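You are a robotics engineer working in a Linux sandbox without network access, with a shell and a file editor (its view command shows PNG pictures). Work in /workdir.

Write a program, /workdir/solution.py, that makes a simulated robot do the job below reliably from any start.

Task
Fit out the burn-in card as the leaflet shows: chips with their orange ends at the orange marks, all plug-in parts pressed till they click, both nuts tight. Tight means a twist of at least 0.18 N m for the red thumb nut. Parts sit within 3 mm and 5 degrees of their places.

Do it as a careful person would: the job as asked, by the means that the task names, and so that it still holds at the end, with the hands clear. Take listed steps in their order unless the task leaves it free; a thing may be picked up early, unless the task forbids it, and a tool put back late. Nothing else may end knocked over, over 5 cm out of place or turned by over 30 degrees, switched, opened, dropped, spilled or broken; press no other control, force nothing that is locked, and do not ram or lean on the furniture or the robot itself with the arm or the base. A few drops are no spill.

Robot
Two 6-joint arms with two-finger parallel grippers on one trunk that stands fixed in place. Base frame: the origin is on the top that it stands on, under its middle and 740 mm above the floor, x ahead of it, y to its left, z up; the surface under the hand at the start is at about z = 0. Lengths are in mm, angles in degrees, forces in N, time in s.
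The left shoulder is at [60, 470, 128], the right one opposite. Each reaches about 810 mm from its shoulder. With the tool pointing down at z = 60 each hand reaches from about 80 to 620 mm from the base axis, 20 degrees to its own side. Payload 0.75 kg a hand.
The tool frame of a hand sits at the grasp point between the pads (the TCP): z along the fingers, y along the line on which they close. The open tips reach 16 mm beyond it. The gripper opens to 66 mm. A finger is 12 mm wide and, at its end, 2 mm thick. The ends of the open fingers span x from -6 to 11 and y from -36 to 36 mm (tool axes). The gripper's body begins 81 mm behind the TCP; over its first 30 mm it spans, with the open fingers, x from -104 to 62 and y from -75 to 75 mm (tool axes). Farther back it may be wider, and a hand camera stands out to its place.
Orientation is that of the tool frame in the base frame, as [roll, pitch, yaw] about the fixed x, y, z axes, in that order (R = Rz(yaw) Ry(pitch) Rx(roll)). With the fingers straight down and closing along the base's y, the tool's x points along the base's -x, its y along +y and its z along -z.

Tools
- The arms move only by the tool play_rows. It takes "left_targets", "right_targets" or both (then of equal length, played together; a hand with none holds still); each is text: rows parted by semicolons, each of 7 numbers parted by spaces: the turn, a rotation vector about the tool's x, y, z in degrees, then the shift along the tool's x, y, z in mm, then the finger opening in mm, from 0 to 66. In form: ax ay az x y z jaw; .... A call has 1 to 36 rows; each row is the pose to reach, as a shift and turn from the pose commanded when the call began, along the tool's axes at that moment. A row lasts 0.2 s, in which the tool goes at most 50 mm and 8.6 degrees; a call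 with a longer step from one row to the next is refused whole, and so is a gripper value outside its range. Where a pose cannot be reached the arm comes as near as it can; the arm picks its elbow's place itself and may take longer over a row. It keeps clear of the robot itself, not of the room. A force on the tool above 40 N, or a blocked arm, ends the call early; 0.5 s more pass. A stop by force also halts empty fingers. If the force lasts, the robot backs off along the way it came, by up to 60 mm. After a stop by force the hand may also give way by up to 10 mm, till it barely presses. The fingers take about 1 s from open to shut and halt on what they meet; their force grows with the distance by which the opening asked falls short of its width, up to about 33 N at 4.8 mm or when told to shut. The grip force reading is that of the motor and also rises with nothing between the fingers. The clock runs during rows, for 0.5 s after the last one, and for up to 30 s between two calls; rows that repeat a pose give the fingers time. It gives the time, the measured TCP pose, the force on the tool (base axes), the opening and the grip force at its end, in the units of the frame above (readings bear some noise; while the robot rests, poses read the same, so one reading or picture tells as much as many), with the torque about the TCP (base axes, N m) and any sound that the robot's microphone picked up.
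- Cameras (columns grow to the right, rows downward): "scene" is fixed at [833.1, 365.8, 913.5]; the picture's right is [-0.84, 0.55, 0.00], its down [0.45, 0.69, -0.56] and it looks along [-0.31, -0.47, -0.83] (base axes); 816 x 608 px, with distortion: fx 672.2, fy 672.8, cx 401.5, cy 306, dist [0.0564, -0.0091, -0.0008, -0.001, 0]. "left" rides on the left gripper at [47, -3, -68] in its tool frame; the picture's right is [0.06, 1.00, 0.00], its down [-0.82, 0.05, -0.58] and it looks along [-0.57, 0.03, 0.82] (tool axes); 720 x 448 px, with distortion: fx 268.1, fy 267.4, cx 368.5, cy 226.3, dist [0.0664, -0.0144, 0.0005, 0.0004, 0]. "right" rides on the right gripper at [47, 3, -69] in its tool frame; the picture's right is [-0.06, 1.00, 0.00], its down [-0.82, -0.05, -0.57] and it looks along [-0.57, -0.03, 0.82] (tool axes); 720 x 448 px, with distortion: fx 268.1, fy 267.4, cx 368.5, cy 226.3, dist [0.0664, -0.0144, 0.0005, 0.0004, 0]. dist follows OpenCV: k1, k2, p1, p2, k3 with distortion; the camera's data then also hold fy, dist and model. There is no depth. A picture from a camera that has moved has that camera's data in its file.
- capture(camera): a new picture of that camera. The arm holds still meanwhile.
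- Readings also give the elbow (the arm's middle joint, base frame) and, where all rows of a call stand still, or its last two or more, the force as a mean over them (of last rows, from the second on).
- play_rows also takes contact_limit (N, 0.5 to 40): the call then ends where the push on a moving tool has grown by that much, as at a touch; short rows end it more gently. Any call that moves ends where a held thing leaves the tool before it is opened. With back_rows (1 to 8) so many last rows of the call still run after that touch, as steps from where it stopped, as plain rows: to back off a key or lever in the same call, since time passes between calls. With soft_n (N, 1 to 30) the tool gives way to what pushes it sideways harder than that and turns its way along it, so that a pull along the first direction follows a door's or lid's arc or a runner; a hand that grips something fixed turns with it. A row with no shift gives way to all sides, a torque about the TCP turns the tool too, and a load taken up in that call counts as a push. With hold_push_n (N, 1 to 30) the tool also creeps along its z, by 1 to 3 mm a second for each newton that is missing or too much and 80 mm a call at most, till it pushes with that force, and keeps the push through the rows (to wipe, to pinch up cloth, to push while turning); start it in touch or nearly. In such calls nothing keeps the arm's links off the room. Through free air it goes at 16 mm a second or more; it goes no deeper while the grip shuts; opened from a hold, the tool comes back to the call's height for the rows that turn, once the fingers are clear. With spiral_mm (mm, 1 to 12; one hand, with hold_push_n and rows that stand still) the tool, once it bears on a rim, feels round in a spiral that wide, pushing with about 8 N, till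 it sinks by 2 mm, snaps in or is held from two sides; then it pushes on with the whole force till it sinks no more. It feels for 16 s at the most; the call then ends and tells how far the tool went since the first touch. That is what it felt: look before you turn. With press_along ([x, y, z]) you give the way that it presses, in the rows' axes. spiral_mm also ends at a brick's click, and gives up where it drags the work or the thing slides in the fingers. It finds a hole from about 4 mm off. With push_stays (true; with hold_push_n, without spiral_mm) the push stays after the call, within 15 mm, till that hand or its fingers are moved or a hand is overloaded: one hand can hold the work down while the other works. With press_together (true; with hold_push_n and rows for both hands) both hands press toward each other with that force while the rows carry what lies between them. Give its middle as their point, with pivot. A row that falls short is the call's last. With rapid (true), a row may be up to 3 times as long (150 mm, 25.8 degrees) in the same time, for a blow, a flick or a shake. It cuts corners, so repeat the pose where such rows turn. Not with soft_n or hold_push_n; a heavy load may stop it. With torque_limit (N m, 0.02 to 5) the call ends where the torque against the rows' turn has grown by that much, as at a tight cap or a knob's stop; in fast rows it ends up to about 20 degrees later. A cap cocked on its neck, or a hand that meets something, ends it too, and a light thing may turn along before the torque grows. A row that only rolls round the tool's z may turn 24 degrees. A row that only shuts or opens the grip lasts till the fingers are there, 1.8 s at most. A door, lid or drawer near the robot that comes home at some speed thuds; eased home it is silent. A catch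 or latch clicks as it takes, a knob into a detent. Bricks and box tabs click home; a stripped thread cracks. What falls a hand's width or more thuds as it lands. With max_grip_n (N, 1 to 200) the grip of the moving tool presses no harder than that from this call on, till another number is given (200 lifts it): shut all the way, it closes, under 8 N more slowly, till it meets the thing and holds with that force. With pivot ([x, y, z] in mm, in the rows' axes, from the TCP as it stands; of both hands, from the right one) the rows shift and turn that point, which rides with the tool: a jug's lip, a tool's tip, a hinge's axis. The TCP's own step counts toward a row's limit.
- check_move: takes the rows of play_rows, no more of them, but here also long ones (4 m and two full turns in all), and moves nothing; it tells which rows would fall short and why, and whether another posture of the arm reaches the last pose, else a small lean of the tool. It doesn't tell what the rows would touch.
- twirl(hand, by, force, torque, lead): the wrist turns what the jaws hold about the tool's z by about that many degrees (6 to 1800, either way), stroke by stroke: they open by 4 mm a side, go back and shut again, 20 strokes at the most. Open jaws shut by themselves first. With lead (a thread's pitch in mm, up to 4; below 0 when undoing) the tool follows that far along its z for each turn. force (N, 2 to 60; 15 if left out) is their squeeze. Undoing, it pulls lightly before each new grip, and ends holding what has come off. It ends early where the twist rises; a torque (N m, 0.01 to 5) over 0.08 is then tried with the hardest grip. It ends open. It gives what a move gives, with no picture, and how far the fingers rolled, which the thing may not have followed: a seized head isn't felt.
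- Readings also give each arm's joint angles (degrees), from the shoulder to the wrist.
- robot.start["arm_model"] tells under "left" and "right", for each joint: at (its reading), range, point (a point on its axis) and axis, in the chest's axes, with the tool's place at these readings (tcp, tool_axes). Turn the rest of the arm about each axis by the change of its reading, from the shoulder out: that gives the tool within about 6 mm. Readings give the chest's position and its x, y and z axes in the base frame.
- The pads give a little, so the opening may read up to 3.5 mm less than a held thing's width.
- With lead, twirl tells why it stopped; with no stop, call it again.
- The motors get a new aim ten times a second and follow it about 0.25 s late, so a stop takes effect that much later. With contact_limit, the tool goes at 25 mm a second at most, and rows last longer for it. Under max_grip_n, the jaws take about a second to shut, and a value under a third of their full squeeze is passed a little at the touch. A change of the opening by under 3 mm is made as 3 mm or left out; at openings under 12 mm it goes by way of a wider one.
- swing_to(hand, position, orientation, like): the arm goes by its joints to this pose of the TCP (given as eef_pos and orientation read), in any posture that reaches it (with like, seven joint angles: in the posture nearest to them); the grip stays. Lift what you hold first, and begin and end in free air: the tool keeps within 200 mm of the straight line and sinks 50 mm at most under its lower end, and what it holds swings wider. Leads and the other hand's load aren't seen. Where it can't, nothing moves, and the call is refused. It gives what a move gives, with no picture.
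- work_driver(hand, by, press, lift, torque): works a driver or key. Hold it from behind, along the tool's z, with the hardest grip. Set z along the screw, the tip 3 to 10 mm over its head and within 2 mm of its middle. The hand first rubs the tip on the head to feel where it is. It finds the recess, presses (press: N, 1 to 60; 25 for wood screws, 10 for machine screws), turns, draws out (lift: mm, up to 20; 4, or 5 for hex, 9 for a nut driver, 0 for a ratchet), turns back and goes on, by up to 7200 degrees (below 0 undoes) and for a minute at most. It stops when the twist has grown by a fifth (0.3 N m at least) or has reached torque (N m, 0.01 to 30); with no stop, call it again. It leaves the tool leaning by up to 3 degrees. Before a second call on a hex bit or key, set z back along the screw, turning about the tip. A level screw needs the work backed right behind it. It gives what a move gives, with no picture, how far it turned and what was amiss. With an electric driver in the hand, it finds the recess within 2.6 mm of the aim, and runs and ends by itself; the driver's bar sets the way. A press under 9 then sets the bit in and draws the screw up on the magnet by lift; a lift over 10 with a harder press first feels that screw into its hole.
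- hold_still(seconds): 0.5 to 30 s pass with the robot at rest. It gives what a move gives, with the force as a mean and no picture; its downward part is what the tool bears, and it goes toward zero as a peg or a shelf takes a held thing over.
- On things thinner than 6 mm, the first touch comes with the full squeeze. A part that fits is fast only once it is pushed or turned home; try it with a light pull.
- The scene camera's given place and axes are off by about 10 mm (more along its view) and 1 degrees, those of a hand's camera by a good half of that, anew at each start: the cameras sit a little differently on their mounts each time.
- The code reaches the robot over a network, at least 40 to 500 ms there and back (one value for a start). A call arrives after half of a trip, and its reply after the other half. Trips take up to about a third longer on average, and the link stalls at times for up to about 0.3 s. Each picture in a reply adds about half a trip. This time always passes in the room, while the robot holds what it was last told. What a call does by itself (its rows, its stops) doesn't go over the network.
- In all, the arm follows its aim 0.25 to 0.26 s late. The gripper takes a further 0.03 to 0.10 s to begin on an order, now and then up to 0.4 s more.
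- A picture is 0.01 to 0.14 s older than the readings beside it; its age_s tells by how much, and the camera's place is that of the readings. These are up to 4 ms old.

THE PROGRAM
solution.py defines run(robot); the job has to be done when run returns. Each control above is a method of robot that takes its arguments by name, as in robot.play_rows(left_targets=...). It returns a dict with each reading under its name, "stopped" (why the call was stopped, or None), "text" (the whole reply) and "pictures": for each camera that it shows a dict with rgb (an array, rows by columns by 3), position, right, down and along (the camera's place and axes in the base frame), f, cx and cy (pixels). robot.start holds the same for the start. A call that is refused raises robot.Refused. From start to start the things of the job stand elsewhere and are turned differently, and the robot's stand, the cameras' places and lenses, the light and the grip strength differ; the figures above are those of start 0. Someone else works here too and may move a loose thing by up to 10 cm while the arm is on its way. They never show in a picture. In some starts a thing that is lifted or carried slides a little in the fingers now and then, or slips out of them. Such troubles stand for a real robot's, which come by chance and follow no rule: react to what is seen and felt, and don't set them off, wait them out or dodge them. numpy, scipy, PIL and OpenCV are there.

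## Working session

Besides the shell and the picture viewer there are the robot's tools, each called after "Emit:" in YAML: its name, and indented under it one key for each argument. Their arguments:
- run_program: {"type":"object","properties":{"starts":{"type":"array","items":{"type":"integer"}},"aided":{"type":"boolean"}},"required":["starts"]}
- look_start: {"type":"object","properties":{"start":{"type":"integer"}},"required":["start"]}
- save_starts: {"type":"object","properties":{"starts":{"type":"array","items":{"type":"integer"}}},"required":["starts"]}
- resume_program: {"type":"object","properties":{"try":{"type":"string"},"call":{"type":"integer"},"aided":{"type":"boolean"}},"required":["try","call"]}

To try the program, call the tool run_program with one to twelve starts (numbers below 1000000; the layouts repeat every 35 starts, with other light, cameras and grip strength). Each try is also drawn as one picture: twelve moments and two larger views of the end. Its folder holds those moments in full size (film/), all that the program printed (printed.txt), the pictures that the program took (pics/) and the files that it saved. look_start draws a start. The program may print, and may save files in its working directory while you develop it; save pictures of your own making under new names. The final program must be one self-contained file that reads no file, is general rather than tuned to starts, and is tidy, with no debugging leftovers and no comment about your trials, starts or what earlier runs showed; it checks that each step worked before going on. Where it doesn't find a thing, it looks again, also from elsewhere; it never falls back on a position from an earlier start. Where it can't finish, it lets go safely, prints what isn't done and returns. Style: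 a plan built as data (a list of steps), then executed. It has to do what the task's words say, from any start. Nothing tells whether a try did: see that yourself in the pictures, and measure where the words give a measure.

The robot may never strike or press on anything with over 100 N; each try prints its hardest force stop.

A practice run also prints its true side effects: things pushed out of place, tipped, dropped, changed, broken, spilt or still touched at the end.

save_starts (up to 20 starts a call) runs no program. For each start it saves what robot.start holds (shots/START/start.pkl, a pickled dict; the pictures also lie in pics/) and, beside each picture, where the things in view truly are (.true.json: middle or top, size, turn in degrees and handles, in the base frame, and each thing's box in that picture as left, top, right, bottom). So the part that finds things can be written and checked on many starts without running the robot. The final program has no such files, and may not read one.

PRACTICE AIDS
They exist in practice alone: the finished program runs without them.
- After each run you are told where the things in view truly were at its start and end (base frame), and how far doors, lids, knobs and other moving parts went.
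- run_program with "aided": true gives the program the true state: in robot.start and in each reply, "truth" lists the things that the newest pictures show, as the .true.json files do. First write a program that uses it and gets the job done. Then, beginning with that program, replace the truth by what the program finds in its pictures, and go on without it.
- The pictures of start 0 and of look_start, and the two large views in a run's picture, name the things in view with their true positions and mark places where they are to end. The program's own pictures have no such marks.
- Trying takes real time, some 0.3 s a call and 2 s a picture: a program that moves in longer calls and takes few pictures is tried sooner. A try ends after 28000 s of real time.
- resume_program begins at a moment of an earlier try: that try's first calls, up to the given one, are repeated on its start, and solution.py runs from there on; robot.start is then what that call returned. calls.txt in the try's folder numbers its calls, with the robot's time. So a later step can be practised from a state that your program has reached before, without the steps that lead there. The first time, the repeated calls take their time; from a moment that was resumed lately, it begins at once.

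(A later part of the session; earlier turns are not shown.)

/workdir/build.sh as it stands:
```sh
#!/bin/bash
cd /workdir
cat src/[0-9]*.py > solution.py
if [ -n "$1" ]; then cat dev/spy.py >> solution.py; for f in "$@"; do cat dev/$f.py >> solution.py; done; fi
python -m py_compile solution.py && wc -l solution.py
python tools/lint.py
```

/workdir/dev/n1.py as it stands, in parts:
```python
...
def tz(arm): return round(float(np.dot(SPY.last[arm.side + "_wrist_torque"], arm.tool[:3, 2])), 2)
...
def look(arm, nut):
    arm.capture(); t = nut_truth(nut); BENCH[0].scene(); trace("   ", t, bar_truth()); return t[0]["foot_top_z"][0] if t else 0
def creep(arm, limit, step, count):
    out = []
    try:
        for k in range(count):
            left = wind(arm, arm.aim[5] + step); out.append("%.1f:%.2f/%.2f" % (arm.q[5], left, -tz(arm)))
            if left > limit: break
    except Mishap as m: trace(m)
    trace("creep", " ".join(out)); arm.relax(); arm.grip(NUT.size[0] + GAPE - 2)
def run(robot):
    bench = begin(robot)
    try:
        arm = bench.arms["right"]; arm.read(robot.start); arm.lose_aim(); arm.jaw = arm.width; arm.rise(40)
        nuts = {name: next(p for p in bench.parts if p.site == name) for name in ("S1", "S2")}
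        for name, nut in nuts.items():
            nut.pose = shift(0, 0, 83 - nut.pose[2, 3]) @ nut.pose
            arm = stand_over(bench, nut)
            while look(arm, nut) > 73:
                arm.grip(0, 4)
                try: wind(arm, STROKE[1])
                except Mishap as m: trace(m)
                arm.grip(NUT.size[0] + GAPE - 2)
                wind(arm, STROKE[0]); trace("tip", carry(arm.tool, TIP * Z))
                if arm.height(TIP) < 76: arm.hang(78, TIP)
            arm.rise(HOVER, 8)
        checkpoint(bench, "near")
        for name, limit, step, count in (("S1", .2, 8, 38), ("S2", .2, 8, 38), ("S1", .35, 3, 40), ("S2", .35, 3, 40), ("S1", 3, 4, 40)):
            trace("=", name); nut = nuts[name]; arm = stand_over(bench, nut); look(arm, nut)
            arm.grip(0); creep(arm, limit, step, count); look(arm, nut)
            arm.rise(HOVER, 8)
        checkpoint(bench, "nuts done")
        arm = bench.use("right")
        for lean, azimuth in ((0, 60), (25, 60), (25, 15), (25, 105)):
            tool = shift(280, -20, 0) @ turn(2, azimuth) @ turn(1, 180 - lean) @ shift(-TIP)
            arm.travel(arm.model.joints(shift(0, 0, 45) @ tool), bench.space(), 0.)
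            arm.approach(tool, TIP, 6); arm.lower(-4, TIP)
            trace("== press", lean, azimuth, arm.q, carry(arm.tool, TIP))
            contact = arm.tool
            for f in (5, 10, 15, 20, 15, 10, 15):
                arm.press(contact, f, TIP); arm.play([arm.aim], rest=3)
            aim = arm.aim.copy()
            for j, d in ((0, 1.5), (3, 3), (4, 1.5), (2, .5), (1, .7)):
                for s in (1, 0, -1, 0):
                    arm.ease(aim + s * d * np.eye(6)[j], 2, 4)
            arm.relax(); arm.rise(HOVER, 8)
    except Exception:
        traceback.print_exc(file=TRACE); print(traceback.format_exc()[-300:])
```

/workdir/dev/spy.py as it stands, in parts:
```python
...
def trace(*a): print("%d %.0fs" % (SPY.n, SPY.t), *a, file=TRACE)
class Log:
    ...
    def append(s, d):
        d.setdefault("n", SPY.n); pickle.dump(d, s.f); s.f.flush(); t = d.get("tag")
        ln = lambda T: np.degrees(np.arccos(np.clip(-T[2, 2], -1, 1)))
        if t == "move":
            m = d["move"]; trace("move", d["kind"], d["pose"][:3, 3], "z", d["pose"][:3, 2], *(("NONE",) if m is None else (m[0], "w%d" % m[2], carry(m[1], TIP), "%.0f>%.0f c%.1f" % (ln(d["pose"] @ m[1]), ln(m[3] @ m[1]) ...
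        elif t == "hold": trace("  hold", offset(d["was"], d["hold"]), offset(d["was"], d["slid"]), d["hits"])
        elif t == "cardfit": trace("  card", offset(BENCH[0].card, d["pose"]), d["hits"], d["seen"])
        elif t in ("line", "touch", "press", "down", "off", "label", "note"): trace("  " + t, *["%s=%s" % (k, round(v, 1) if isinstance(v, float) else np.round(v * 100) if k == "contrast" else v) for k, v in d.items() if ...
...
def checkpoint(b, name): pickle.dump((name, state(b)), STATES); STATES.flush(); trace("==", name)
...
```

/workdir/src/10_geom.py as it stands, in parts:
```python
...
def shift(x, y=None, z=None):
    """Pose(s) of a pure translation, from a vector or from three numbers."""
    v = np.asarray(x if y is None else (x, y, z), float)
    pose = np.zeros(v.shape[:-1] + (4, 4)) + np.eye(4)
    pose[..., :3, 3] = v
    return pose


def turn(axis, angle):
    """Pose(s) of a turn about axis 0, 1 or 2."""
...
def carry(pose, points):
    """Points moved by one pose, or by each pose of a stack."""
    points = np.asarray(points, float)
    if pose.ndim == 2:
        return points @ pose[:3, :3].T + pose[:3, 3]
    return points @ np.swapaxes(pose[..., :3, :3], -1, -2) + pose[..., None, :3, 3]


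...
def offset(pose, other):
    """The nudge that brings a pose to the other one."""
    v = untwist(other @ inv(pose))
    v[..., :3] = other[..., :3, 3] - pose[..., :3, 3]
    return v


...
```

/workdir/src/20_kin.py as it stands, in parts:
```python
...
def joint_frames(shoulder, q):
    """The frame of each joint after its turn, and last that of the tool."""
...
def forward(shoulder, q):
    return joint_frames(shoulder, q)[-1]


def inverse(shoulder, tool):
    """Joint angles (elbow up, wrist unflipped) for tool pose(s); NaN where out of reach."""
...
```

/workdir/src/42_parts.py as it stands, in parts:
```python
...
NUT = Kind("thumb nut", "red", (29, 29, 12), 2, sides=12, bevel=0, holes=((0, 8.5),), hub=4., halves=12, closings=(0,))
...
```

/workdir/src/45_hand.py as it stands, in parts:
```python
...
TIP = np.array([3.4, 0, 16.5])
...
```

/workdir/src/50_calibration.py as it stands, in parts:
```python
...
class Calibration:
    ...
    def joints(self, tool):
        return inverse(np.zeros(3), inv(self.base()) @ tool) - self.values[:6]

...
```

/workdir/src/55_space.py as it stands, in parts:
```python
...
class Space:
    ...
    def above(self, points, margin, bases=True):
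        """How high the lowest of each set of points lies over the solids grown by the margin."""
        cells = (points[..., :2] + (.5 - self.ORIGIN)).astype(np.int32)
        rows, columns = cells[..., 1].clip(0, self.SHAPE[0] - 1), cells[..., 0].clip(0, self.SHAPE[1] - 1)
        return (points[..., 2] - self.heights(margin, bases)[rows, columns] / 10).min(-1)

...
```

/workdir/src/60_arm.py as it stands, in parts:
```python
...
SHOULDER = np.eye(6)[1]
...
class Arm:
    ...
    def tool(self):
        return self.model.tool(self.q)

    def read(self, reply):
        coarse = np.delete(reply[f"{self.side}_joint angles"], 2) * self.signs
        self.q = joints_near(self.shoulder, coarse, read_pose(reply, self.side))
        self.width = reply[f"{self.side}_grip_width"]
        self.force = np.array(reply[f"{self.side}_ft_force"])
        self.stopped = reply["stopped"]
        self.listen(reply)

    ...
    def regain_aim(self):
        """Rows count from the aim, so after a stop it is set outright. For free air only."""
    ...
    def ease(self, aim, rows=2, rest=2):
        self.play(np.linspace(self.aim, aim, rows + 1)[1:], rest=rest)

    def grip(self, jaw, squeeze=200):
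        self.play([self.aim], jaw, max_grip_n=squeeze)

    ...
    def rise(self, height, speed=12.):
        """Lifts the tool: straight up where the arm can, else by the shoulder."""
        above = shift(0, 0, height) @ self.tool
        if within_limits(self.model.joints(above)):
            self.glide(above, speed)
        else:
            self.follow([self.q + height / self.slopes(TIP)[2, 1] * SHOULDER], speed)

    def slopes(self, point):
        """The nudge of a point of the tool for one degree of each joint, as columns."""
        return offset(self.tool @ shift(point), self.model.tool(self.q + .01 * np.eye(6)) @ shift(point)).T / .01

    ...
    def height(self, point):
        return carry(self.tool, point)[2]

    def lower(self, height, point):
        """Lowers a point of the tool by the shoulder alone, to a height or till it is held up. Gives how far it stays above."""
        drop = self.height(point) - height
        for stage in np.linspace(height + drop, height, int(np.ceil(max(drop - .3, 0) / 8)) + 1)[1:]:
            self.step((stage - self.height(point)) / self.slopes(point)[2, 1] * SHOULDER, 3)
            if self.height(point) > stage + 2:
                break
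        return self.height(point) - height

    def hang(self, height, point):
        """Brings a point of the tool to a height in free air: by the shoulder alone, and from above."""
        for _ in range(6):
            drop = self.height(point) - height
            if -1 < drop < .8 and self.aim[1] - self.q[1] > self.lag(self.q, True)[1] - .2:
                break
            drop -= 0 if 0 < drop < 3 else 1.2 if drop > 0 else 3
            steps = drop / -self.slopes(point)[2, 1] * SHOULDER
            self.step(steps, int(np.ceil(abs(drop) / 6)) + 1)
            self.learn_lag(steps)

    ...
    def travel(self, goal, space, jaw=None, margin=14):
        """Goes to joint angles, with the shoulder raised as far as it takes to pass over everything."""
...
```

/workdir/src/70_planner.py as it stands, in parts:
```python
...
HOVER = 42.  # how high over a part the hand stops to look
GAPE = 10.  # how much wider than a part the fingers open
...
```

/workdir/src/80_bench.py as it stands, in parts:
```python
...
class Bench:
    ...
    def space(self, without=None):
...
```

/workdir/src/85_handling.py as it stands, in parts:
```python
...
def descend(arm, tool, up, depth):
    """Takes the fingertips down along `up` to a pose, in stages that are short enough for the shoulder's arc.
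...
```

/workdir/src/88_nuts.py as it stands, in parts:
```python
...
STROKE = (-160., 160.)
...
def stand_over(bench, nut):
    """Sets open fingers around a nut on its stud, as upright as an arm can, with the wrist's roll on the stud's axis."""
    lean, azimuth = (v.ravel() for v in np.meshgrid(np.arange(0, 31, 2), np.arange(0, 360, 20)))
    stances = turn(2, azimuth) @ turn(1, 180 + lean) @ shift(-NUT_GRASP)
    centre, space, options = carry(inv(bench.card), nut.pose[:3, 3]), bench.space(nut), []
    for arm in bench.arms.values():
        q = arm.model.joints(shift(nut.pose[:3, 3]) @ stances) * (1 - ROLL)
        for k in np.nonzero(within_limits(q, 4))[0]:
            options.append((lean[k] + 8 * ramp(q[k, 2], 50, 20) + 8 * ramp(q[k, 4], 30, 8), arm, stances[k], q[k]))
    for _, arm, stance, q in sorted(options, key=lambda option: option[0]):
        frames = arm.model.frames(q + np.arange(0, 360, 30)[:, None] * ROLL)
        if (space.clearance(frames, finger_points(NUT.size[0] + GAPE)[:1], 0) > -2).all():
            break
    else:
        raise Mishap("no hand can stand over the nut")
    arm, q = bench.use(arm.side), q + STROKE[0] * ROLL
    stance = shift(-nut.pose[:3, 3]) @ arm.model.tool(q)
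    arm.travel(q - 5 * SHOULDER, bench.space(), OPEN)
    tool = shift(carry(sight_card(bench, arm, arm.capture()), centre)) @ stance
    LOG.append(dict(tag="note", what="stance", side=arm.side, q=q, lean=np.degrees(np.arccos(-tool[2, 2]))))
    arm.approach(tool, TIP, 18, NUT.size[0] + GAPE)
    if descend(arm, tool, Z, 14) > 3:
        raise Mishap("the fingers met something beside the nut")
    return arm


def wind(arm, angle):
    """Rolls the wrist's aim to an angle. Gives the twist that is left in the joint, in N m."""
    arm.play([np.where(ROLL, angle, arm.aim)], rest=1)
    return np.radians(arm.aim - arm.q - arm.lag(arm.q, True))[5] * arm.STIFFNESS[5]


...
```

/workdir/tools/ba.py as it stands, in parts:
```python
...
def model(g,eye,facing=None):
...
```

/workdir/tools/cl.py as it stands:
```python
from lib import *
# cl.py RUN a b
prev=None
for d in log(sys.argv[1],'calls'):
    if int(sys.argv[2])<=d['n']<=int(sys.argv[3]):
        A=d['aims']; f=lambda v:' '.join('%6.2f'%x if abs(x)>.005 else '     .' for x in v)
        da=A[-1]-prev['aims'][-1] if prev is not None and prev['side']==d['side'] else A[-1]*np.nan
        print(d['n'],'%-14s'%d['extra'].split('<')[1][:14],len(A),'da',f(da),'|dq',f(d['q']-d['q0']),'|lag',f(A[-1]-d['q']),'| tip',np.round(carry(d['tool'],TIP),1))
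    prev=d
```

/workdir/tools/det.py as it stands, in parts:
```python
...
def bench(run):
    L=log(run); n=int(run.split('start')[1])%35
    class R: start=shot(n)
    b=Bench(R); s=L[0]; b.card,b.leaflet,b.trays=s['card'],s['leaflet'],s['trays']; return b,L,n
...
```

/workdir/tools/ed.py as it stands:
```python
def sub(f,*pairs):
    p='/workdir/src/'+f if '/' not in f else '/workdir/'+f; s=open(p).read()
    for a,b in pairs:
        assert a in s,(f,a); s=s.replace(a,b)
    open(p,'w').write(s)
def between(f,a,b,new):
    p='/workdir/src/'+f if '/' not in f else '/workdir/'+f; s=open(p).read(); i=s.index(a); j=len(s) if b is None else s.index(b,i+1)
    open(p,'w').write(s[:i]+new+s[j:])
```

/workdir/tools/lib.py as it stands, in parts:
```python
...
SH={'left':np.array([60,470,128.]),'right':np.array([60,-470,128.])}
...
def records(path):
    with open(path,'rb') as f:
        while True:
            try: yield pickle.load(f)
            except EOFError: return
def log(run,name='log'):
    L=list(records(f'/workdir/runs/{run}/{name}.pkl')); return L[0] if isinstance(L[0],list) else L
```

```bash
cd /workdir; cat runs/018_start0/trace.txt | cut -c1-700; python tools/cl.py 018_start0 1200 1220 | cut -c1-200
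```

```text
984 1822s   card [-1.1 -0.1  0.   0.1  0.3  0.1] 46 57
984 1822s   note what=stance side=right q=[  26.5   13.2   98.9    0.6   68.2 -160. ] lean=0.0
994 1836s     [{'centre': [419.0, -288.0, 83.0], 'yaw': -67.0, 'tilt': 0, 'foot_top_z': [75.0, 91.0]}] [([420.0, -171.0, 67.0], 0, [62.0, 72.0])]
998 1847s tip [ 411.1 -281.7   76.7]
1000 1847s     [{'centre': [419.0, -288.0, 82.0], 'yaw': -22.0, 'tilt': 0, 'foot_top_z': [74.0, 90.0]}] [([420.0, -171.0, 67.0], 0, [62.0, 72.0])]
1004 1859s tip [ 410.6 -281.7   76.3]
1006 1859s     [{'centre': [419.0, -288.0, 81.0], 'yaw': 24.0, 'tilt': 0, 'foot_top_z': [73.0, 89.0]}] [([420.0, -171.0, 67.0], 0, [62.0, 72.0])]
1009 1865s   card [-0.7  0.1 -0.3  0.2  0.2  0.1] 82 92
1009 1865s   note what=stance side=right q=[  49.    44.1   47.6    0.6   88.7 -160. ] lean=0.0
1022 1883s     [] [([420.0, -171.0, 67.0], 0, [62.0, 72.0])]
1023 1886s == near
1023 1886s = S1
1025 1889s   card [-1.  -0.2 -0.   0.1  0.3  0.2] 41 56
1025 1889s   note what=stance side=right q=[  26.5   13.2   98.9    0.6   68.2 -160. ] lean=0.0
1035 1903s     [{'centre': [419.0, -288.0, 81.0], 'yaw': 24.0, 'tilt': 0, 'foot_top_z': [73.0, 89.0]}] [([420.0, -171.0, 67.0], 0, [62.0, 72.0])]
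1074 1950s creep -152.3:0.05/0.08 -144.1:0.02/0.05 -136.2:0.04/0.06 -128.1:0.02/0.03 -120.2:0.04/0.01 -112.4:0.07/0.02 -104.0:-0.00/0.02 -96.3:0.06/0.03 -88.5:0.10/0.02 -80.3:0.06/0.02 -72.5:0.10/0.07 -64.5:0.08/0.06 -56.3:0.05/0.07 -48.4:0.07/0.07 -40.2:0.04/0.05 -32.3:0.05/0.01 -24.4:0.08/0.09 -16.3:0.05/0.10 -8.6:0.10/0.07 -0.4:0.07/0.02 7.3:0.12/0.10 15.6:0.07/0.06 23.9:0.02/0.03 31.6:0.08/0.03 39.7:0.05/0.04 47.4:0.12/0.09 55.3:0.12/0.04 63.9:0.02/-0.01 71.7:0.06/0.08 79.3:0.13/0.11 87.6:0.08/0.01 95.3:0.12/0.04 103.4:0.11/0.05 112.1:-0.01/0.01 119.6:0.07/0.06 127.6:0.07/0.11 135.6:0.08/0.04 143.4:0.11/0.10
1078 1953s     [{'centre': [419.0, -288.0, 80.0], 'yaw': 83.0, 'tilt': 0, 'foot_top_z': [72.0, 88.0]}] [([420.0, -171.0, 67.0], 0, [62.0, 72.0])]
1079 1956s = S2
1082 1967s   card [-0.1  0.1 -0.5  0.1  0.   0.1] 85 89
1082 1967s   note what=stance side=right q=[  49.    44.1   47.6    0.6   88.7 -160. ] lean=0.0
1097 1988s     [] [([420.0, -171.0, 67.0], 0, [62.0, 72.0])]
1136 2036s creep -152.6:0.08/0.04 -144.2:0.02/0.03 -136.1:-0.01/0.04 -128.5:0.07/0.05 -120.5:0.07/0.03 -112.3:0.03/0.08 -104.5:0.07/0.01 -96.3:0.03/0.01 -88.6:0.08/0.07 -80.6:0.09/0.04 -72.2:0.00/0.04 -64.3:0.02/0.09 -56.3:0.02/0.06 -48.3:0.02/0.08 -40.2:0.01/0.04 -32.3:0.03/0.03 -24.3:0.03/0.05 -16.3:0.03/0.02 -8.1:-0.01/0.04 -0.3:0.02/0.07 7.6:0.05/0.05 15.8:0.02/0.07 23.8:0.01/0.03 31.5:0.07/0.05 39.3:0.09/0.05 47.9:-0.00/0.04 55.7:0.03/0.02 63.7:0.03/0.05 71.6:0.05/0.03 79.8:0.00/0.02 87.8:0.00/0.07 95.7:0.02/0.03 103.8:0.00/0.04 111.5:0.07/-0.01 119.5:0.07/0.06 127.4:0.08/0.07 135.9:-0.01/0.06 143.6:0.04/0.07
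1140 2039s     [] [([420.0, -171.0, 67.0], 0, [62.0, 72.0])]
1141 2042s = S1
1144 2052s   card [-0.9 -0.3  0.1  0.1  0.4  0.2] 41 57
1144 2052s   note what=stance side=right q=[  26.5   13.2   98.9    0.6   68.2 -160. ] lean=0.0
1157 2070s     [{'centre': [419.0, -288.0, 80.0], 'yaw': 83.0, 'tilt': 0, 'foot_top_z': [72.0, 88.0]}] [([420.0, -171.0, 67.0], 0, [62.0, 72.0])]
1198 2120s creep -157.7:0.09/0.05 -154.3:0.02/0.11 -151.4:0.04/0.07 -148.5:0.06/0.06 -145.8:0.10/0.06 -142.6:0.08/0.03 -139.4:0.03/0.01 -136.5:0.05/0.04 -133.6:0.07/0.04 -130.5:0.06/0.04 -127.2:0.00/0.03 -124.4:0.04/0.04 -121.5:0.06/0.06 -118.6:0.06/0.01 -115.6:0.07/0.02 -112.7:0.09/0.07 -109.4:0.03/0.01 -106.7:0.09/0.02 -103.4:0.04/0.01 -100.3:0.03/0.02 -97.6:0.07/0.05 -94.5:0.06/0.04 -91.4:0.03/0.02 -88.4:0.04/0.01 -85.5:0.06/0.02 -82.4:0.03/0.05 -79.4:0.04/0.05 -76.4:0.03/0.03 -73.5:0.06/0.08 -70.7:0.08/0.06 -67.7:0.09/0.02 -64.3:0.01/0.00 -61.6:0.08/0.03 -58.4:0.04/0.08 -55.5:0.06/0.08 -52.6:0.06/0.04 -49.4:0.04/0.03 -46.8:0.10/0.09 -43.5:0.06/0.04 -40.8:0.10/0.07
1202 2122s     [{'centre': [419.0, -288.0, 79.0], 'yaw': -39.0, 'tilt': 0, 'foot_top_z': [71.0, 87.0]}] [([420.0, -171.0, 67.0], 0, [61.0, 73.0])]
1203 2125s = S2
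1205 2130s   card [-0.4  0.2 -0.5  0.1  0.   0.1] 81 89
1205 2130s   note what=stance side=right q=[  49.    44.1   47.6    0.6   88.7 -160. ] lean=0.0
Traceback (most recent call last):
  File "solution.py", line 2356, in run
    trace("=", name); nut = nuts[name]; arm = stand_over(bench, nut); look(arm, nut)
                                              ~~~~~~~~~~^^^^^^^^^^^^
  File "solution.py", line 2094, in stand_over
    raise Mishap("the fingers met something beside the nut")
<run_path>.Mishap: the fingers met something beside the nut
1200 creep          1 da      .      .      .      .      .      . |dq   0.01  -0.01   0.02      .      .   0.01 |lag  -0.09  -0.76  -0.35   0.05   0.23  -0.23 | tip [ 409.9 -284.7   77.3]
1203 glide          7 da      .  -3.23  -5.27   0.01   7.52  -0.05 |dq   0.01  -2.34  -4.71      .   7.66  -0.01 |lag  -0.04  -1.57  -1.08   0.11   0.29  -0.28 | tip [ 408.5 -286.1  117. ]
1204 travel         20 da  22.41  29.37 -46.55   0.43  12.93 -119.30 |dq  22.44  28.18 -46.66   0.40  13.13 -119.36 |lag  -0.07  -0.37  -0.97   0.13   0.09  -0.22 | tip [417.4 -43.  125.4]
1206 approach       3 da   0.04   2.17   1.55  -0.16  -0.78   0.29 |dq   0.13   1.99   1.34  -0.19  -0.85      . |lag  -0.03  -0.24  -0.72   0.06   0.26   0.14 | tip [416.5 -44.6  98.8]
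1207 approach       2 da  -0.25   0.03  -1.25   0.16   0.62   0.07 |dq  -0.05   0.32  -0.76   0.03   0.50   0.26 |lag  -0.23  -0.54  -1.21   0.19   0.38  -0.05 | tip [417.3 -44.2  99.6]
1208 step           2 da      .   0.30      .      .      .      . |dq  -0.02   0.28  -0.38   0.03   0.20  -0.11 |lag  -0.22  -0.52  -0.83   0.16   0.18   0.06 | tip [417.6 -43.8  98.9]
1209 step           2 da      .   0.20      .      .      .      . |dq  -0.01   0.09   0.04      .  -0.11  -0.02 |lag  -0.21  -0.41  -0.88   0.16   0.29   0.08 | tip [417.8 -43.7  97.8]
1210 step           2 da      .   0.20      .      .      .      . |dq  -0.02   0.05  -0.02      .  -0.02  -0.02 |lag  -0.19  -0.27  -0.85   0.16   0.31   0.09 | tip [418.  -43.7  97.4]
1211 step           2 da      .   0.15      .      .      .      . |dq  -0.01   0.56  -0.34  -0.05   0.19   0.20 |lag  -0.18  -0.68  -0.51   0.21   0.12  -0.11 | tip [418.4 -43.8  93.8]
1212 step           2 da      .  -1.92      .      .      .      . |dq  -0.04  -0.32  -0.24   0.08   0.20  -0.04 |lag  -0.15  -2.28  -0.28   0.13  -0.08  -0.07 | tip [418.6 -43.6  98.1]
1213 step           2 da      .   1.88      .      .      .      . |dq  -0.03   0.20   0.02   0.07  -0.03  -0.03 |lag  -0.12  -0.60  -0.30   0.06  -0.05  -0.04 | tip [418.6 -43.6  96.1]
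1214 step           3 da      .   0.62      .      .      .      . |dq   0.04   0.60   0.06  -0.07   0.02   0.04 |lag  -0.16  -0.58  -0.36   0.13  -0.07  -0.08 | tip [418.  -44.1  90. ]
1215 step           3 da      .   0.59      .      .      .      . |dq  -0.02   0.46   0.11   0.01  -0.25  -0.12 |lag  -0.14  -0.44  -0.47   0.12   0.18   0.04 | tip [418.3 -44.   84.9]
1216 step           3 da      .   0.57      .      .      .      . |dq  -0.04   0.20   0.34   0.06  -0.38  -0.04 |lag  -0.10  -0.07  -0.81   0.06   0.56   0.08 | tip [418.3 -44.2  81.2]
```

```bash
cd /workdir; python - <<'E'
import sys; sys.path.insert(0,'tools')
from ed import *
between('src/60_arm.py','    def lower(self','    def hang(','''    def lower(self, height, point):
        """Lowers a point of the tool by the shoulder alone, to a height or till it is held up. Gives how far it stays above."""
        stalls = 0
        while (drop := self.height(point) - height) > .9 and stalls < 2:
            stage = drop / np.ceil(drop / 8)
            self.step(stage / -self.slopes(point)[2, 1] * SHOULDER, 3)
            stalls += self.height(point) - height > drop - stage / 3
        return drop

''')
s=open('dev/n1.py').read()
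i=s.index('        for name, nut in nuts.items():'); j=s.index('        checkpoint(bench, "nuts done")')
s=s[:i]+'''        for name, nut in nuts.items():
            nut.pose = shift(0, 0, 83 - nut.pose[2, 3]) @ nut.pose
            arm = stand_over(bench, nut)
            for k in range(3 if name == "S1" else 5):
                arm.grip(0, 4); stop = False
                try: trace([(round(wind(arm, a), 2), -tz(arm)) for a in (-55, 55, 160)])
                except Mishap as m: trace(m, arm.q[5]); stop = True
                arm.grip(NUT.size[0] + GAPE - 2)
                wind(arm, STROKE[0]); trace("tip", carry(arm.tool, TIP * Z)); look(arm, nut)
                if arm.height(TIP) < 76: arm.hang(78, TIP)
                if stop: break
            arm.rise(HOVER, 8)
        checkpoint(bench, "near")
        for name, limit, step, count in (("S2", .2, 5, 38), ("S1", .2, 5, 38), ("S2", .35, 3, 40), ("S1", .35, 3, 40), ("S2", .35, 3, 40), ("S1", 3, 4, 40)):
            trace("=", name); nut = nuts[name]; arm = stand_over(bench, nut); look(arm, nut)
            arm.grip(0); creep(arm, limit, step, count); look(arm, nut)
            arm.rise(HOVER, 8)
'''+s[j:]
s=s.replace('''    except Exception:
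''','''        tool = shift(330, 20, 150) @ turn(2, 60) @ turn(1, 180)
        arm.travel(arm.model.joints(tool), bench.space(), 0.)
        low = arm.aim.copy(); high = inverse(arm.shoulder, shift(0, 0, 12) @ forward(arm.shoulder, low))
        for how in ("swing", "rows"):
            for k in range(10):
                for aim in (high, low):
                    if how == "swing": arm.aim, arm.aim_known = aim, False; arm.regain_aim()
                    else: arm.ease(aim, 3, 1)
                trace(how, np.round(100 * (arm.aim - arm.q)), arm.tool[:3, 3])
    except Exception:
''')
open('dev/n1.py','w').write(s)
sub('src/88_nuts.py',('if descend(arm, tool, Z, 14) > 3:','if descend(arm, tool, Z, 14) > 6:'))
E
./build.sh n1
```

```text
2385 solution.py
undefined {} attrs {'ravel': 664}
unused []
```

Emit:
resume_program:
  try: "013_start0"
  call: 979
  aided: true

```text
start 0: the program ran to its end; ended at 2725 s after 575 calls; force stops 0; side effects: none; picture: runs/019_start0/film.png
truly, at the start (base frame, mm): burn-in card middle [475.0, -170.0, 46.0], turned 90.0 degrees; heat sink middle [517.0, -514.0, 22.0], turned -102.0 degrees; heat sink middle [612.0, -567.0, 22.0], turned -171.0 degrees; heat sink middle [643.0, -434.0, 25.0], turned 76.0 degrees; heat sink middle [496.0, -366.0, 22.0], turned -97.0 degrees; clamp bar middle [380.0, 140.0, 21.0], turned 90.0 degrees; chip carrier middle [430.0, -514.0, 16.0], turned 126.0 degrees; chip carrier middle [608.0, -504.0, 16.0], turned 175.0 degrees; chip carrier middle [558.0, -456.0, 16.0], turned -65.0 degrees; chip carrier middle [590.0, -375.0, 16.0], turned -26.0 degrees; yellow load module middle [410.0, -445.0, 22.0], turned 90.0 degrees; red load module middle [376.0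, -506.0, 17.0], turned -20.0 degrees; white load module middle [288.0, -483.0, 9.0], turned -158.0 degrees; blue load module middle [290.0, -403.0, 9.0], turned 105.0 degrees; orange fuse holder middle [451.0, 219.0, 15.0], turned 166.0 degrees; orange fuse holder middle [435.0, 119.0, 15.0], turned -63.0 degrees
truly, at the end (base frame, mm): burn-in card middle [488.0, -163.0, 46.0], turned 89.0 degrees; heat sink middle [434.0, -137.0, 48.0], turned -91.0 degrees; heat sink middle [435.0, -87.0, 48.0], turned -91.0 degrees; heat sink middle [433.0, -187.0, 48.0], turned -91.0 degrees; heat sink middle [431.0, -237.0, 47.0], turned -91.0 degrees; clamp bar middle [434.0, -161.0, 67.0], turned 89.0 degrees; yellow load module middle [410.0, -445.0, 22.0], turned 90.0 degrees; red load module middle [376.0, -506.0, 17.0], turned -36.0 degrees; white load module middle [288.0, -483.0, 9.0], turned -158.0 degrees; blue load module middle [290.0, -403.0, 9.0], turned 105.0 degrees; orange fuse holder middle [451.0, 219.0, 15.0], turned 166.0 degrees; orange fuse holder middle [435.0, 119.0, 15.0], turned -63.0 degrees; black shorting plug middle [621.0, 158.0, 15.0], turned 134.0 degrees; black shorting plug middle [616.0, 212.0, 15.0], turned 129.0 degrees; grey relay middle [618.0, 26.0, 19.0], turned -169.0 degrees; red thumb nut middle [431.0, -279.0, 79.0], turned -37.0 degrees
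```

```bash
cd /workdir; cat runs/019_start0/trace.txt | grep -v "  card\|stance" | sed "s/np.float64//g; s/'centre': //; s/'foot_top_z'://; s/'tilt'/t/" | cut -c1-620
```

```text
1002 1853s [((-0.02), 0.03), ((0.03), 0.05), ((0.04), 0.05)]
1004 1858s tip [ 410.9 -283.3   77.2]
1006 1858s     [{[419.0, -288.0, 82.0], 'yaw': -22.0, t: 0,  [74.0, 90.0]}] [([420.0, -171.0, 67.0], 0, [62.0, 72.0])]
1010 1867s [((0.03), 0.04), ((0.08), 0.08), ((0.04), 0.05)]
1012 1872s tip [ 411.2 -282.5   76.5]
1014 1872s     [{[419.0, -288.0, 81.0], 'yaw': 24.0, t: 0,  [73.0, 89.0]}] [([420.0, -171.0, 67.0], 0, [62.0, 72.0])]
1018 1882s [((0.07), 0.05), ((0.12), 0.04), ((0.02), 0.01)]
1020 1886s tip [ 410.5 -283.    76.3]
1022 1886s     [{[419.0, -288.0, 80.0], 'yaw': 69.0, t: 0,  [72.0, 88.0]}] [([419.0, -171.0, 67.0], 0, [62.0, 72.0])]
1047 1930s [((0.09), 0.03), ((0.02), 0.04), ((0.06), 0.04)]
1049 1936s tip [414.2 -45.5  72.9]
1051 1936s     [{[419.0, -52.0, 82.0], 'yaw': 92.0, t: 0,  [74.0, 90.0]}] [([420.0, -171.0, 67.0], 0, [62.0, 72.0])]
1060 1953s [((0.1), 0.03), ((0.06), 0.06), ((0.07), 0.07)]
1062 1958s tip [400.5 -38.   71.2]
1064 1958s     [] [([428.0, -164.0, 67.0], 0, [62.0, 72.0])]
1070 1970s TEXT play_rows ['stopped in row 4 (right hand): the held thing left the tool; the commanded pose is now the measured one']
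1070 1970s STOP play_rows stopped in row 4 (right hand): the held thing left the tool; the commanded pose is now the measured one
1070 1970s the right arm was stopped: stopped in row 4 (right hand): the held thing left the tool; the commanded pose is now the measured one -96.87126196124646
1072 1974s tip [399.5 -35.3  76.3]
1074 1974s     [] [([428.0, -164.0, 67.0], 0, [62.0, 72.0])]
1081 1987s == near
1081 1987s = S2
1094 2004s     [] [([428.0, -164.0, 67.0], 0, [62.0, 72.0])]
1133 2052s creep -156.0:0.09/0.04 -151.0:0.09/0.08 -146.1:0.09/0.06 -141.3:0.13/0.08 -136.0:0.07/0.04 -131.1:0.11/0.02 -126.0:0.07/0.04 -120.9:0.05/0.06 -116.0:0.09/0.03 -110.9:0.07/0.05 -106.0:0.09/0.05 -101.2:0.12/0.07 -96.0:0.07/0.06 -90.8:0.05/0.05 -86.1:0.09/0.02 -80.7:0.03/0.05 -76.0:0.08/0.05 -70.9:0.07/0.03 -65.9:0.06/0.06 -60.9:0.06/0.04 -56.0:0.08/0.03 -51.0:0.08/0.07 -46.1:0.10/0.08 -40.9:0.06/0.08 -35.7:0.02/0.03 -31.0:0.08/0.07 -25.9:0.06/0.07 -21.0:0.08/0.06 -16.0:0.08/0.04 -11.2:0.12/0.06 -5.8:0.04/0.09 -1.0:0.08/0.05 4.0:0.08/0.05 9.1:0.06/0.05 13.8:0.11/0.07 18.8:0.11/0.05 24.0:0.07/0.09 28.8:0.1
1137 2055s     [] [([428.0, -164.0, 67.0], 0, [62.0, 72.0])]
1138 2058s = S1
1155 2087s     [{[420.0, -281.0, 80.0], 'yaw': 65.0, t: 0,  [72.0, 88.0]}] [([428.0, -164.0, 67.0], 0, [62.0, 72.0])]
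1163 2098s creep -155.8:0.12/0.10 -150.8:0.12/0.11 -146.0:0.15/0.14 -140.9:0.12/0.08 -136.0:0.15/0.13 -131.2:0.18/0.18 -126.5:0.24/0.20
1167 2101s     [{[420.0, -281.0, 80.0], 'yaw': 37.0, t: 0,  [72.0, 88.0]}] [([428.0, -164.0, 67.0], 0, [62.0, 72.0])]
1168 2104s = S2
1184 2128s     [{[434.0, -46.0, 80.0], 'yaw': -29.0, t: 0,  [72.0, 88.0]}] [([428.0, -164.0, 67.0], 0, [62.0, 72.0])]
1206 2155s creep -158.3:0.20/0.20 -155.7:0.25/0.16 -152.7:0.26/0.19 -149.6:0.24/0.20 -146.5:0.22/0.19 -143.5:0.22/0.20 -140.5:0.22/0.19 -137.8:0.27/0.17 -134.7:0.26/0.19 -131.6:0.24/0.19 -128.5:0.22/0.22 -125.7:0.26/0.21 -122.9:0.30/0.22 -120.0:0.31/0.23 -116.8:0.28/0.26 -113.9:0.30/0.21 -110.9:0.30/0.25 -107.6:0.25/0.22 -104.9:0.30/0.21 -102.0:0.31/0.27 -99.3:0.37/0.29
1210 2158s     [] [([428.0, -164.0, 67.0], 0, [62.0, 72.0])]
1211 2162s = S1
1228 2187s     [{[420.0, -281.0, 80.0], 'yaw': 37.0, t: 0,  [72.0, 88.0]}] [([428.0, -164.0, 67.0], 0, [62.0, 72.0])]
1230 2190s creep -158.9:0.35/0.26
1234 2193s     [{[420.0, -281.0, 80.0], 'yaw': 36.0, t: 0,  [72.0, 88.0]}] [([428.0, -164.0, 67.0], 0, [62.0, 72.0])]
1235 2196s = S2
1251 2220s     [] [([428.0, -164.0, 67.0], 0, [62.0, 72.0])]
1262 2234s creep -158.3:0.21/0.17 -155.6:0.27/0.26 -152.6:0.27/0.27 -149.7:0.29/0.28 -146.7:0.29/0.28 -143.8:0.31/0.29 -140.8:0.30/0.32 -138.0:0.34/0.31 -134.8:0.30/0.29 -132.1:0.36/0.34
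1266 2237s     [] [([428.0, -163.0, 67.0], 0, [62.0, 72.0])]
1267 2240s = S1
1280 2259s     [{[420.0, -281.0, 80.0], 'yaw': 36.0, t: 0,  [72.0, 88.0]}] [([428.0, -163.0, 67.0], 0, [62.0, 72.0])]
1318 2306s TEXT play_rows ['stopped in row 2 (right hand): the held thing left the tool; the commanded pose is now the measured one']
1318 2306s STOP play_rows stopped in row 2 (right hand): the held thing left the tool; the commanded pose is now the measured one
1318 2306s the right arm was stopped: stopped in row 2 (right hand): the held thing left the tool; the commanded pose is now the measured one
1318 2306s creep -157.9:0.35/0.30 -154.2:0.41/0.31 -150.2:0.39/0.34 -146.2:0.40/0.30 -142.3:0.41/0.35 -138.4:0.43/0.35 -134.3:0.42/0.40 -130.6:0.47/0.38 -126.3:0.42/0.41 -122.5:0.46/0.41 -118.7:0.50/0.45 -114.8:0.51/0.56 -111.0:0.54/0.54 -107.5:0.64/0.59 -104.0:0.72/0.60 -99.9:0.71/0.69 -95.8:0.69/0.63 -91.3:0.59/0.56 -86.5:0.45/0.43 -84.3:0.79/0.74 -80.8:0.87/0.76 -77.2:0.95/0.83 -73.5:0.99/0.91 -65.5:0.27/0.28 -62.5:0.45/0.42 -58.9:0.52/0.50 -55.2:0.57/0.51 -50.3:0.42/0.43 -49.5:1.01/0.95 -46.5:1.19/1.07 -36.7:0.13/0.18 -33.3:0.24/0.31 -29.8:0.33/0.34 -26.6:0.48/0.45 -22.7:0.49/0.49 -20.0:0.74/0.74
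1322 2309s     [{[431.0, -279.0, 79.0], 'yaw': -37.0, t: 0,  [71.0, 87.0]}] [([434.0, -161.0, 67.0], 0, [61.0, 72.0])]
1323 2312s == nuts done
1335 2333s == press 0 60 [62.7 35.7 78.   0.7 67.   0.8] [279.4 -22.9   1.3]
1383 2422s == press 25 60 [ 63.3  22.3 105.1  -2.2  27.8   4. ] [280.2 -21.4   4.1]
1433 2515s == press 25 15 [ 70.3  28.1  95.2 -29.   46.   73.1] [289.5 -20.5   3.8]
1477 2599s == press 25 105 [ 54.9  26.5  98.   30.   42.7 -72.3] [280.1 -20.2   3.9]
1516 2674s swing [  18. -206.  -20.   14.   -3.    8.] [328.5  22.1 134.5]
1518 2676s swing [  14. -202.  -37.   14.    1.    5.] [328.1  22.  134. ]
1520 2678s swing [  16. -209.  -11.   14.  -12.   15.] [328.3  22.2 134.7]
1522 2680s swing [  13. -236.   33.   15.  -34.   13.] [328.3  22.7 134.4]
1524 2682s swing [  13. -223.   -0.   15.  -13.   13.] [328.2  22.5 133.9]
1526 2685s swing [  11. -196.  -54.   14.    8.    2.] [327.7  22.  133.8]
1528 2687s swing [  12. -207.  -42.   15.    8.   13.] [328.   22.2 133.3]
1530 2689s swing [  10. -231.   25.   14.  -30.   10.] [328.   22.8 134.4]
1532 2691s swing [  10. -216.   -2.   14.  -16.   10.] [327.9  22.5 134.5]
1534 2694s swing [   9. -223.    7.   14.  -21.    9.] [327.8  22.7 134.2]
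1536 2697s rows [   6. -218.  -19.   14.   -2.    7.] [327.6  22.8 133.4]
1538 2700s rows [   7. -177.  -83.   14.   20.    7.] [327.2  21.9 134.2]
1540 2703s rows [   2. -204.  -29.   24.   -3.    5.] [327.4  22.5 134.3]
1542 2706s rows [   2. -185.  -75.   24.   19.    5.] [327.2  22.1 133.8]
1544 2710s rows [   1. -211.   -7.   24.  -18.    3.] [327.3  22.7 134.7]
1546 2713s rows [   2. -172.  -89.   24.   22.    4.] [327.   21.9 134.3]
1548 2716s rows [  -1. -192.  -60.   24.   12.    1.] [327.   22.5 133.9]
1550 2719s rows [   0. -190.   24.   22.  -28.    2.] [327.4  23.1 138.3]
1552 2722s rows [  -1. -206.  -29.   24.   -4.    1.] [327.1  22.7 134.1]
1554 2725s rows [  -1. -194.  -49.   24.    4.    1.] [327.   22.5 134.2]
```

```bash
cd /workdir; cat dev/e3.py; head -50 runs/015_start0/trace.txt | cut -c1-220; head -40 runs/014_start0/trace.txt | cut -c1-220
```

```text
RAW = Log("raw.pkl")
_read = Arm.read
def spy_read(self, reply):
    _read(self, reply)
    RAW.append(dict(side=self.side, coarse=np.delete(reply[f"{self.side}_joint angles"], 2) * self.signs, pose=read_pose(reply, self.side), q=self.q.copy(), force=self.force, torque=reply[f"{self.side}_wrist_torque"], elbow=reply[f"{self.side}_elbow"], t=reply["time"]))
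Arm.read = spy_read
def run(robot):
    bench = begin(robot); bench.clear_view(); arm = bench.arms["right"]
    A = np.array([-5, 15, 50, 10, 80, 30.])
    for d, rows, rest in ((np.ones(6) * .6, 1, 1), (np.ones(6) * .6, 1, 1), (np.ones(6) * .6, 3, 4), (np.array([1, 1, 1, 1, 1, 1]) * 1.8, 1, 1)):
        arm.play(np.linspace(arm.aim, A - 4, 8)); arm.play([A - 2, A - 1, A], rest=1)
        for k in range(12 if d[0] < 1 else 6): arm.ease(arm.aim + d, rows, rest)
    print("done", SPY.n)
46 78s [-4.8 25.8 59.8  5.2 90.1 30.1]
88 148s [-1.7 44.1 41.7 15.  81.9 98.4]
```

```bash
cd /workdir; python - <<'E'
import sys; sys.path.insert(0,'tools')
from lib import *
R=log('015_start0','raw'); R=[r for r in R if r['side']=='right']
sh=SH['right']
for r in R[4:34]:
    F=forward(sh,r['coarse'])
    print(r['coarse'],'q',r['q'][[1,2,4]],'pose-FK',offset(F,r['pose']),'elbow',r['elbow'], np.round(joint_frames(sh,r['coarse'])[2][:3,3]-r['elbow'],1))
E
```

```text
[-5.  15.6 49.1  9.7 80.5 30.1] q [15.61 48.99 80.48] pose-FK [ 0.14  0.33  0.64  0.05 -0.11 -0.01] elbow [197.0, -482.0, 401.1] [ 0.5 -0.  -0.2]
[-4.5 16.3 49.8 10.5 81.  30.7] q [16.31 49.71 80.97] pose-FK [ 0.2   0.08  0.42 -0.01 -0.08 -0.09] elbow [201.1, -480.9, 398.9] [-0.2 -0.2  0.3]
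[-3.8 16.9 50.5 10.8 81.3 31.4] q [16.78 50.56 81.25] pose-FK [-0.38  0.08  0.73 -0.05 -0.14  0.04] elbow [203.9, -480.0, 398.1] [-0.   0.4 -0.4]
[-3.3 17.2 51.9 11.5 81.8 31.8] q [17.19 51.92 81.71] pose-FK [ 0.21  0.07 -0.07 -0.03 -0.06 -0.11] elbow [205.2, -478.2, 397.0] [ 0.2 -0.2 -0. ]
[-2.6 17.8 52.2 12.1 82.4 32.4] q [17.78 52.15 82.37] pose-FK [ 0.1  -0.11  0.44  0.04 -0.08 -0.08] elbow [208.0, -477.0, 396.2] [ 0.3  0.3 -0.8]
[-2.1 18.4 52.7 12.7 83.3 33.1] q [18.39 52.74 83.27] pose-FK [-0.01  0.36 -0.19  0.07  0.   -0.01] elbow [211.0, -475.1, 394.1] [ 0.1 -0.4 -0.2]
[-1.4 19.  53.4 13.2 83.5 33.6] q [18.92 53.48 83.43] pose-FK [-0.16  0.2   0.16  0.   -0.07 -0.06] elbow [214.1, -474.0, 391.9] [-0.2  0.2  0.4]
[-0.9 19.5 54.1 14.  84.3 34.3] q [19.46 54.1  84.31] pose-FK [-0.15  0.05  0.29  0.08 -0.02 -0.03] elbow [215.9, -472.9, 391.0] [ 0.4  0.4 -0.1]
[-0.3 20.  55.  14.5 84.6 34.7] q [20.   54.96 84.58] pose-FK [ 0.12  0.31  0.02 -0.1  -0.02 -0.09] elbow [219.1, -470.9, 390.1] [-0.5  0.1 -0.6]
[ 0.3 20.8 55.4 15.2 85.4 35.3] q [20.77 55.35 85.4 ] pose-FK [ 0.05 -0.2   0.41 -0.06 -0.06 -0.08] elbow [222.0, -469.1, 387.0] [ 0.2 -0.1  0.3]
[ 1.  21.4 56.  15.6 85.8 36. ] q [21.3  56.09 85.75] pose-FK [-0.3   0.17  0.33  0.01 -0.08  0.02] elbow [225.1, -467.1, 386.0] [-0.2 -0.  -0.4]
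[ 1.6 21.6 57.1 16.2 86.1 36.5] q [21.64 57.01 86.16] pose-FK [0.04 0.36 0.01 0.01 0.03 0.05] elbow [225.9, -464.8, 384.9] [-0.2 -0.6  0.1]
[ 2.1 22.7 57.3 17.  87.2 37.2] q [22.65 57.25 87.18] pose-FK [ 0.09 -0.04  0.63  0.03 -0.09 -0.07] elbow [230.0, -464.1, 382.2] [ 0.6  0.4 -0.4]
[-8.7 12.7 46.4  6.  76.7 26.7] q [12.68 46.53 76.62] pose-FK [ 0.13  0.2  -0.64 -0.07  0.02  0.  ] elbow [183.1, -489.1, 408.0] [-0.5  0.3 -0.4]
[-4.8 15.3 49.9  9.7 79.9 30.2] q [15.33 49.84 79.96] pose-FK [ 0.02  0.17 -0.12  0.02  0.05 -0.03] elbow [196.0, -480.9, 402.1] [ 0.1 -0.5 -0.4]
[-4.2 16.1 50.3 10.  80.6 30.8] q [16.08 50.25 80.59] pose-FK [-0.01  0.27  0.46  0.1  -0.07 -0.02] elbow [200.1, -480.1, 400.1] [-0.1 -0.2 -0.4]
[-3.7 16.6 51.1 10.9 81.1 31.5] q [16.67 51.07 81.1 ] pose-FK [ 0.32  0.08 -0.56  0.03  0.06 -0.08] elbow [203.0, -479.1, 398.1] [-0.5 -0.1  0.4]
[-3.  17.  52.2 11.6 81.3 32. ] q [17.04 52.12 81.38] pose-FK [ 0.    0.27 -0.03  0.06  0.07 -0.05] elbow [205.0, -478.0, 397.1] [-0.5  0.4  0.4]
[-2.6 17.7 52.6 12.2 82.  32.4] q [17.65 52.62 81.97] pose-FK [-0.09 -0.19  0.23 -0.   -0.05 -0.1 ] elbow [208.0, -476.9, 396.0] [-0.2  0.2 -0.3]
[-1.9 18.3 53.3 12.6 82.6 33. ] q [18.31 53.2  82.61] pose-FK [ 0.12  0.18  0.39 -0.01 -0.03 -0.12] elbow [211.1, -475.0, 394.1] [-0.4  0.   0. ]
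[-1.4 19.3 53.3 13.3 83.6 33.7] q [19.31 53.22 83.65] pose-FK [-0.01  0.07  0.31  0.03 -0.   -0.04] elbow [215.1, -473.9, 392.2] [ 0.2  0.1 -0.7]
[-0.7 19.7 54.  13.8 84.1 34.4] q [19.73 53.88 84.12] pose-FK [ 0.26 -0.45  0.37  0.03 -0.05 -0.06] elbow [217.0, -472.0, 390.0] [0.2 0.1 0.4]
[-0.3 20.3 54.8 14.7 84.7 34.9] q [20.28 54.78 84.72] pose-FK [-0.1  -0.06  0.13 -0.05  0.   -0.07] elbow [220.0, -470.9, 389.1] [-0.1  0.1 -0.4]
[ 0.4 20.6 55.7 15.1 85.  35.4] q [20.61 55.64 84.96] pose-FK [ 0.3  -0.13  0.21  0.03 -0.08 -0.04] elbow [221.1, -469.1, 388.0] [ 0.2  0.2 -0.1]
[ 0.8 21.4 56.  15.9 85.8 35.9] q [21.37 55.95 85.73] pose-FK [ 0.26  0.06  0.56  0.05 -0.14 -0.01] elbow [225.0, -467.9, 386.0] [-0.1  0.2 -0.4]
[ 1.6 22.3 56.2 16.3 86.7 36.7] q [22.27 56.18 86.69] pose-FK [ 0.02 -0.35  0.19 -0.09 -0.05 -0.06] elbow [229.1, -465.0, 383.1] [-0.2 -0.3 -0.1]
[ 2.2 22.5 57.5 16.8 86.8 37. ] q [22.48 57.46 86.78] pose-FK [ 0.19 -0.46  0.22 -0.05 -0.06 -0.11] elbow [230.0, -463.9, 383.0] [-0.3  0.4 -0.6]
[-8.9 12.6 46.4  6.1 76.9 26.3] q [12.58 46.54 76.8 ] pose-FK [ 0.1  -0.51 -0.59  0.06 -0.02 -0.11] elbow [182.1, -489.0, 408.0] [-0.  -0.1 -0.2]
[-5.  14.7 51.   9.6 79.3 29.9] q [14.69 50.91 79.32] pose-FK [-0.06 -0.24  0.6   0.06 -0.05 -0.14] elbow [193.0, -482.0, 402.8] [0.2 0.3 0.3]
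[-4.6 15.8 51.1 10.4 80.8 30.4] q [15.83 51.15 80.75] pose-FK [ 0.23 -0.04 -0.59 -0.    0.01  0.01] elbow [198.9, -481.0, 400.0] [-0.4 -0.1  0.5]
```

```bash
cd /workdir; python - <<'E'
import sys; sys.path.insert(0,'tools')
from lib import *
D=[];C=[]
for run in ('013_start0','013_start1'):
  for d in records(f'runs/{run}/log.pkl'):
    if d.get('tag')=='view' and d['who']=='line_up':
        dq=d['q']-d['q0']; D.append(dq); C.append(offset(forward(SH[d['side']],d['q0']),forward(SH[d['side']],d['q'])))
D=np.array(D);C=np.array(C); print(len(D),D.mean(0),D.std(0)); print(np.corrcoef(D.T)); print(C.mean(0),C.std(0)); print(D[:25])
# null calls (grip): dq
G=[]
for run in ('013_start0','013_start1'):
  for d in records(f'runs/{run}/calls.pkl'):
    if d['extra'].startswith('grip') : G.append(d['q']-d['q0'])
G=np.array(G); print(len(G),G.mean(0),G.std(0)); print(np.corrcoef(G.T)[2])
E
```

```text
118 [-0.03 -0.09  0.2  -0.01 -0.11  0.01] [0.06 0.12 0.21 0.06 0.13 0.08]
[[ 1.   -0.28  0.37 -0.73  0.09  0.81]
 [-0.28  1.   -0.96  0.44  0.69 -0.3 ]
 [ 0.37 -0.96  1.   -0.47 -0.69  0.35]
 [-0.73  0.44 -0.47  1.    0.05 -0.69]
 [ 0.09  0.69 -0.69  0.05  1.   -0.02]
 [ 0.81 -0.3   0.35 -0.69 -0.02  1.  ]]
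[-0.06 -0.1  -0.2   0.03 -0.   -0.01] [0.4  0.63 0.29 0.06 0.08 0.05]
[[-0.1  -0.08  0.13  0.04 -0.19 -0.09]
 [-0.11 -0.11  0.25  0.06 -0.23 -0.05]
 [-0.06 -0.11  0.21  0.04 -0.23 -0.  ]
 [-0.06 -0.13  0.25  0.   -0.24 -0.02]
 [ 0.04  0.05 -0.04 -0.06 -0.03  0.15]
 [ 0.03  0.06 -0.01 -0.04 -0.02  0.1 ]
 [-0.03  0.1  -0.1   0.11 -0.02 -0.01]
 [-0.07  0.16 -0.18  0.15  0.   -0.04]
 [-0.07 -0.1   0.2   0.05 -0.21 -0.07]
 [-0.05 -0.05  0.09 -0.01 -0.14 -0.08]
 [-0.06 -0.05  0.14  0.07 -0.21 -0.02]
 [-0.06 -0.18  0.31 -0.05 -0.22  0.03]
 [-0.08 -0.14  0.24 -0.01 -0.25  0.01]
 [-0.1  -0.06  0.21  0.11 -0.19 -0.16]
 [-0.05 -0.12  0.29 -0.02 -0.24 -0.09]
 [-0.07 -0.13  0.3   0.01 -0.28 -0.04]
 [-0.05 -0.16  0.34 -0.01 -0.27  0.02]
 [-0.06 -0.14  0.26  0.02 -0.28 -0.  ]
 [-0.06 -0.13  0.25  0.01 -0.28 -0.05]
 [-0.06 -0.16  0.26  0.01 -0.26  0.01]
 [-0.04 -0.14  0.29  0.04 -0.29 -0.03]
 [-0.09 -0.16  0.26  0.04 -0.25 -0.08]
 [-0.07 -0.12  0.23  0.   -0.26 -0.06]
 [-0.02 -0.1   0.23 -0.01 -0.2   0.03]
 [-0.04 -0.11  0.19  0.01 -0.23 -0.01]]
142 [ 0.    0.05 -0.01  0.   -0.    0.02] [0.05 0.11 0.14 0.11 0.16 0.17]
[-0.11 -0.63  1.   -0.07 -0.56  0.06]
```

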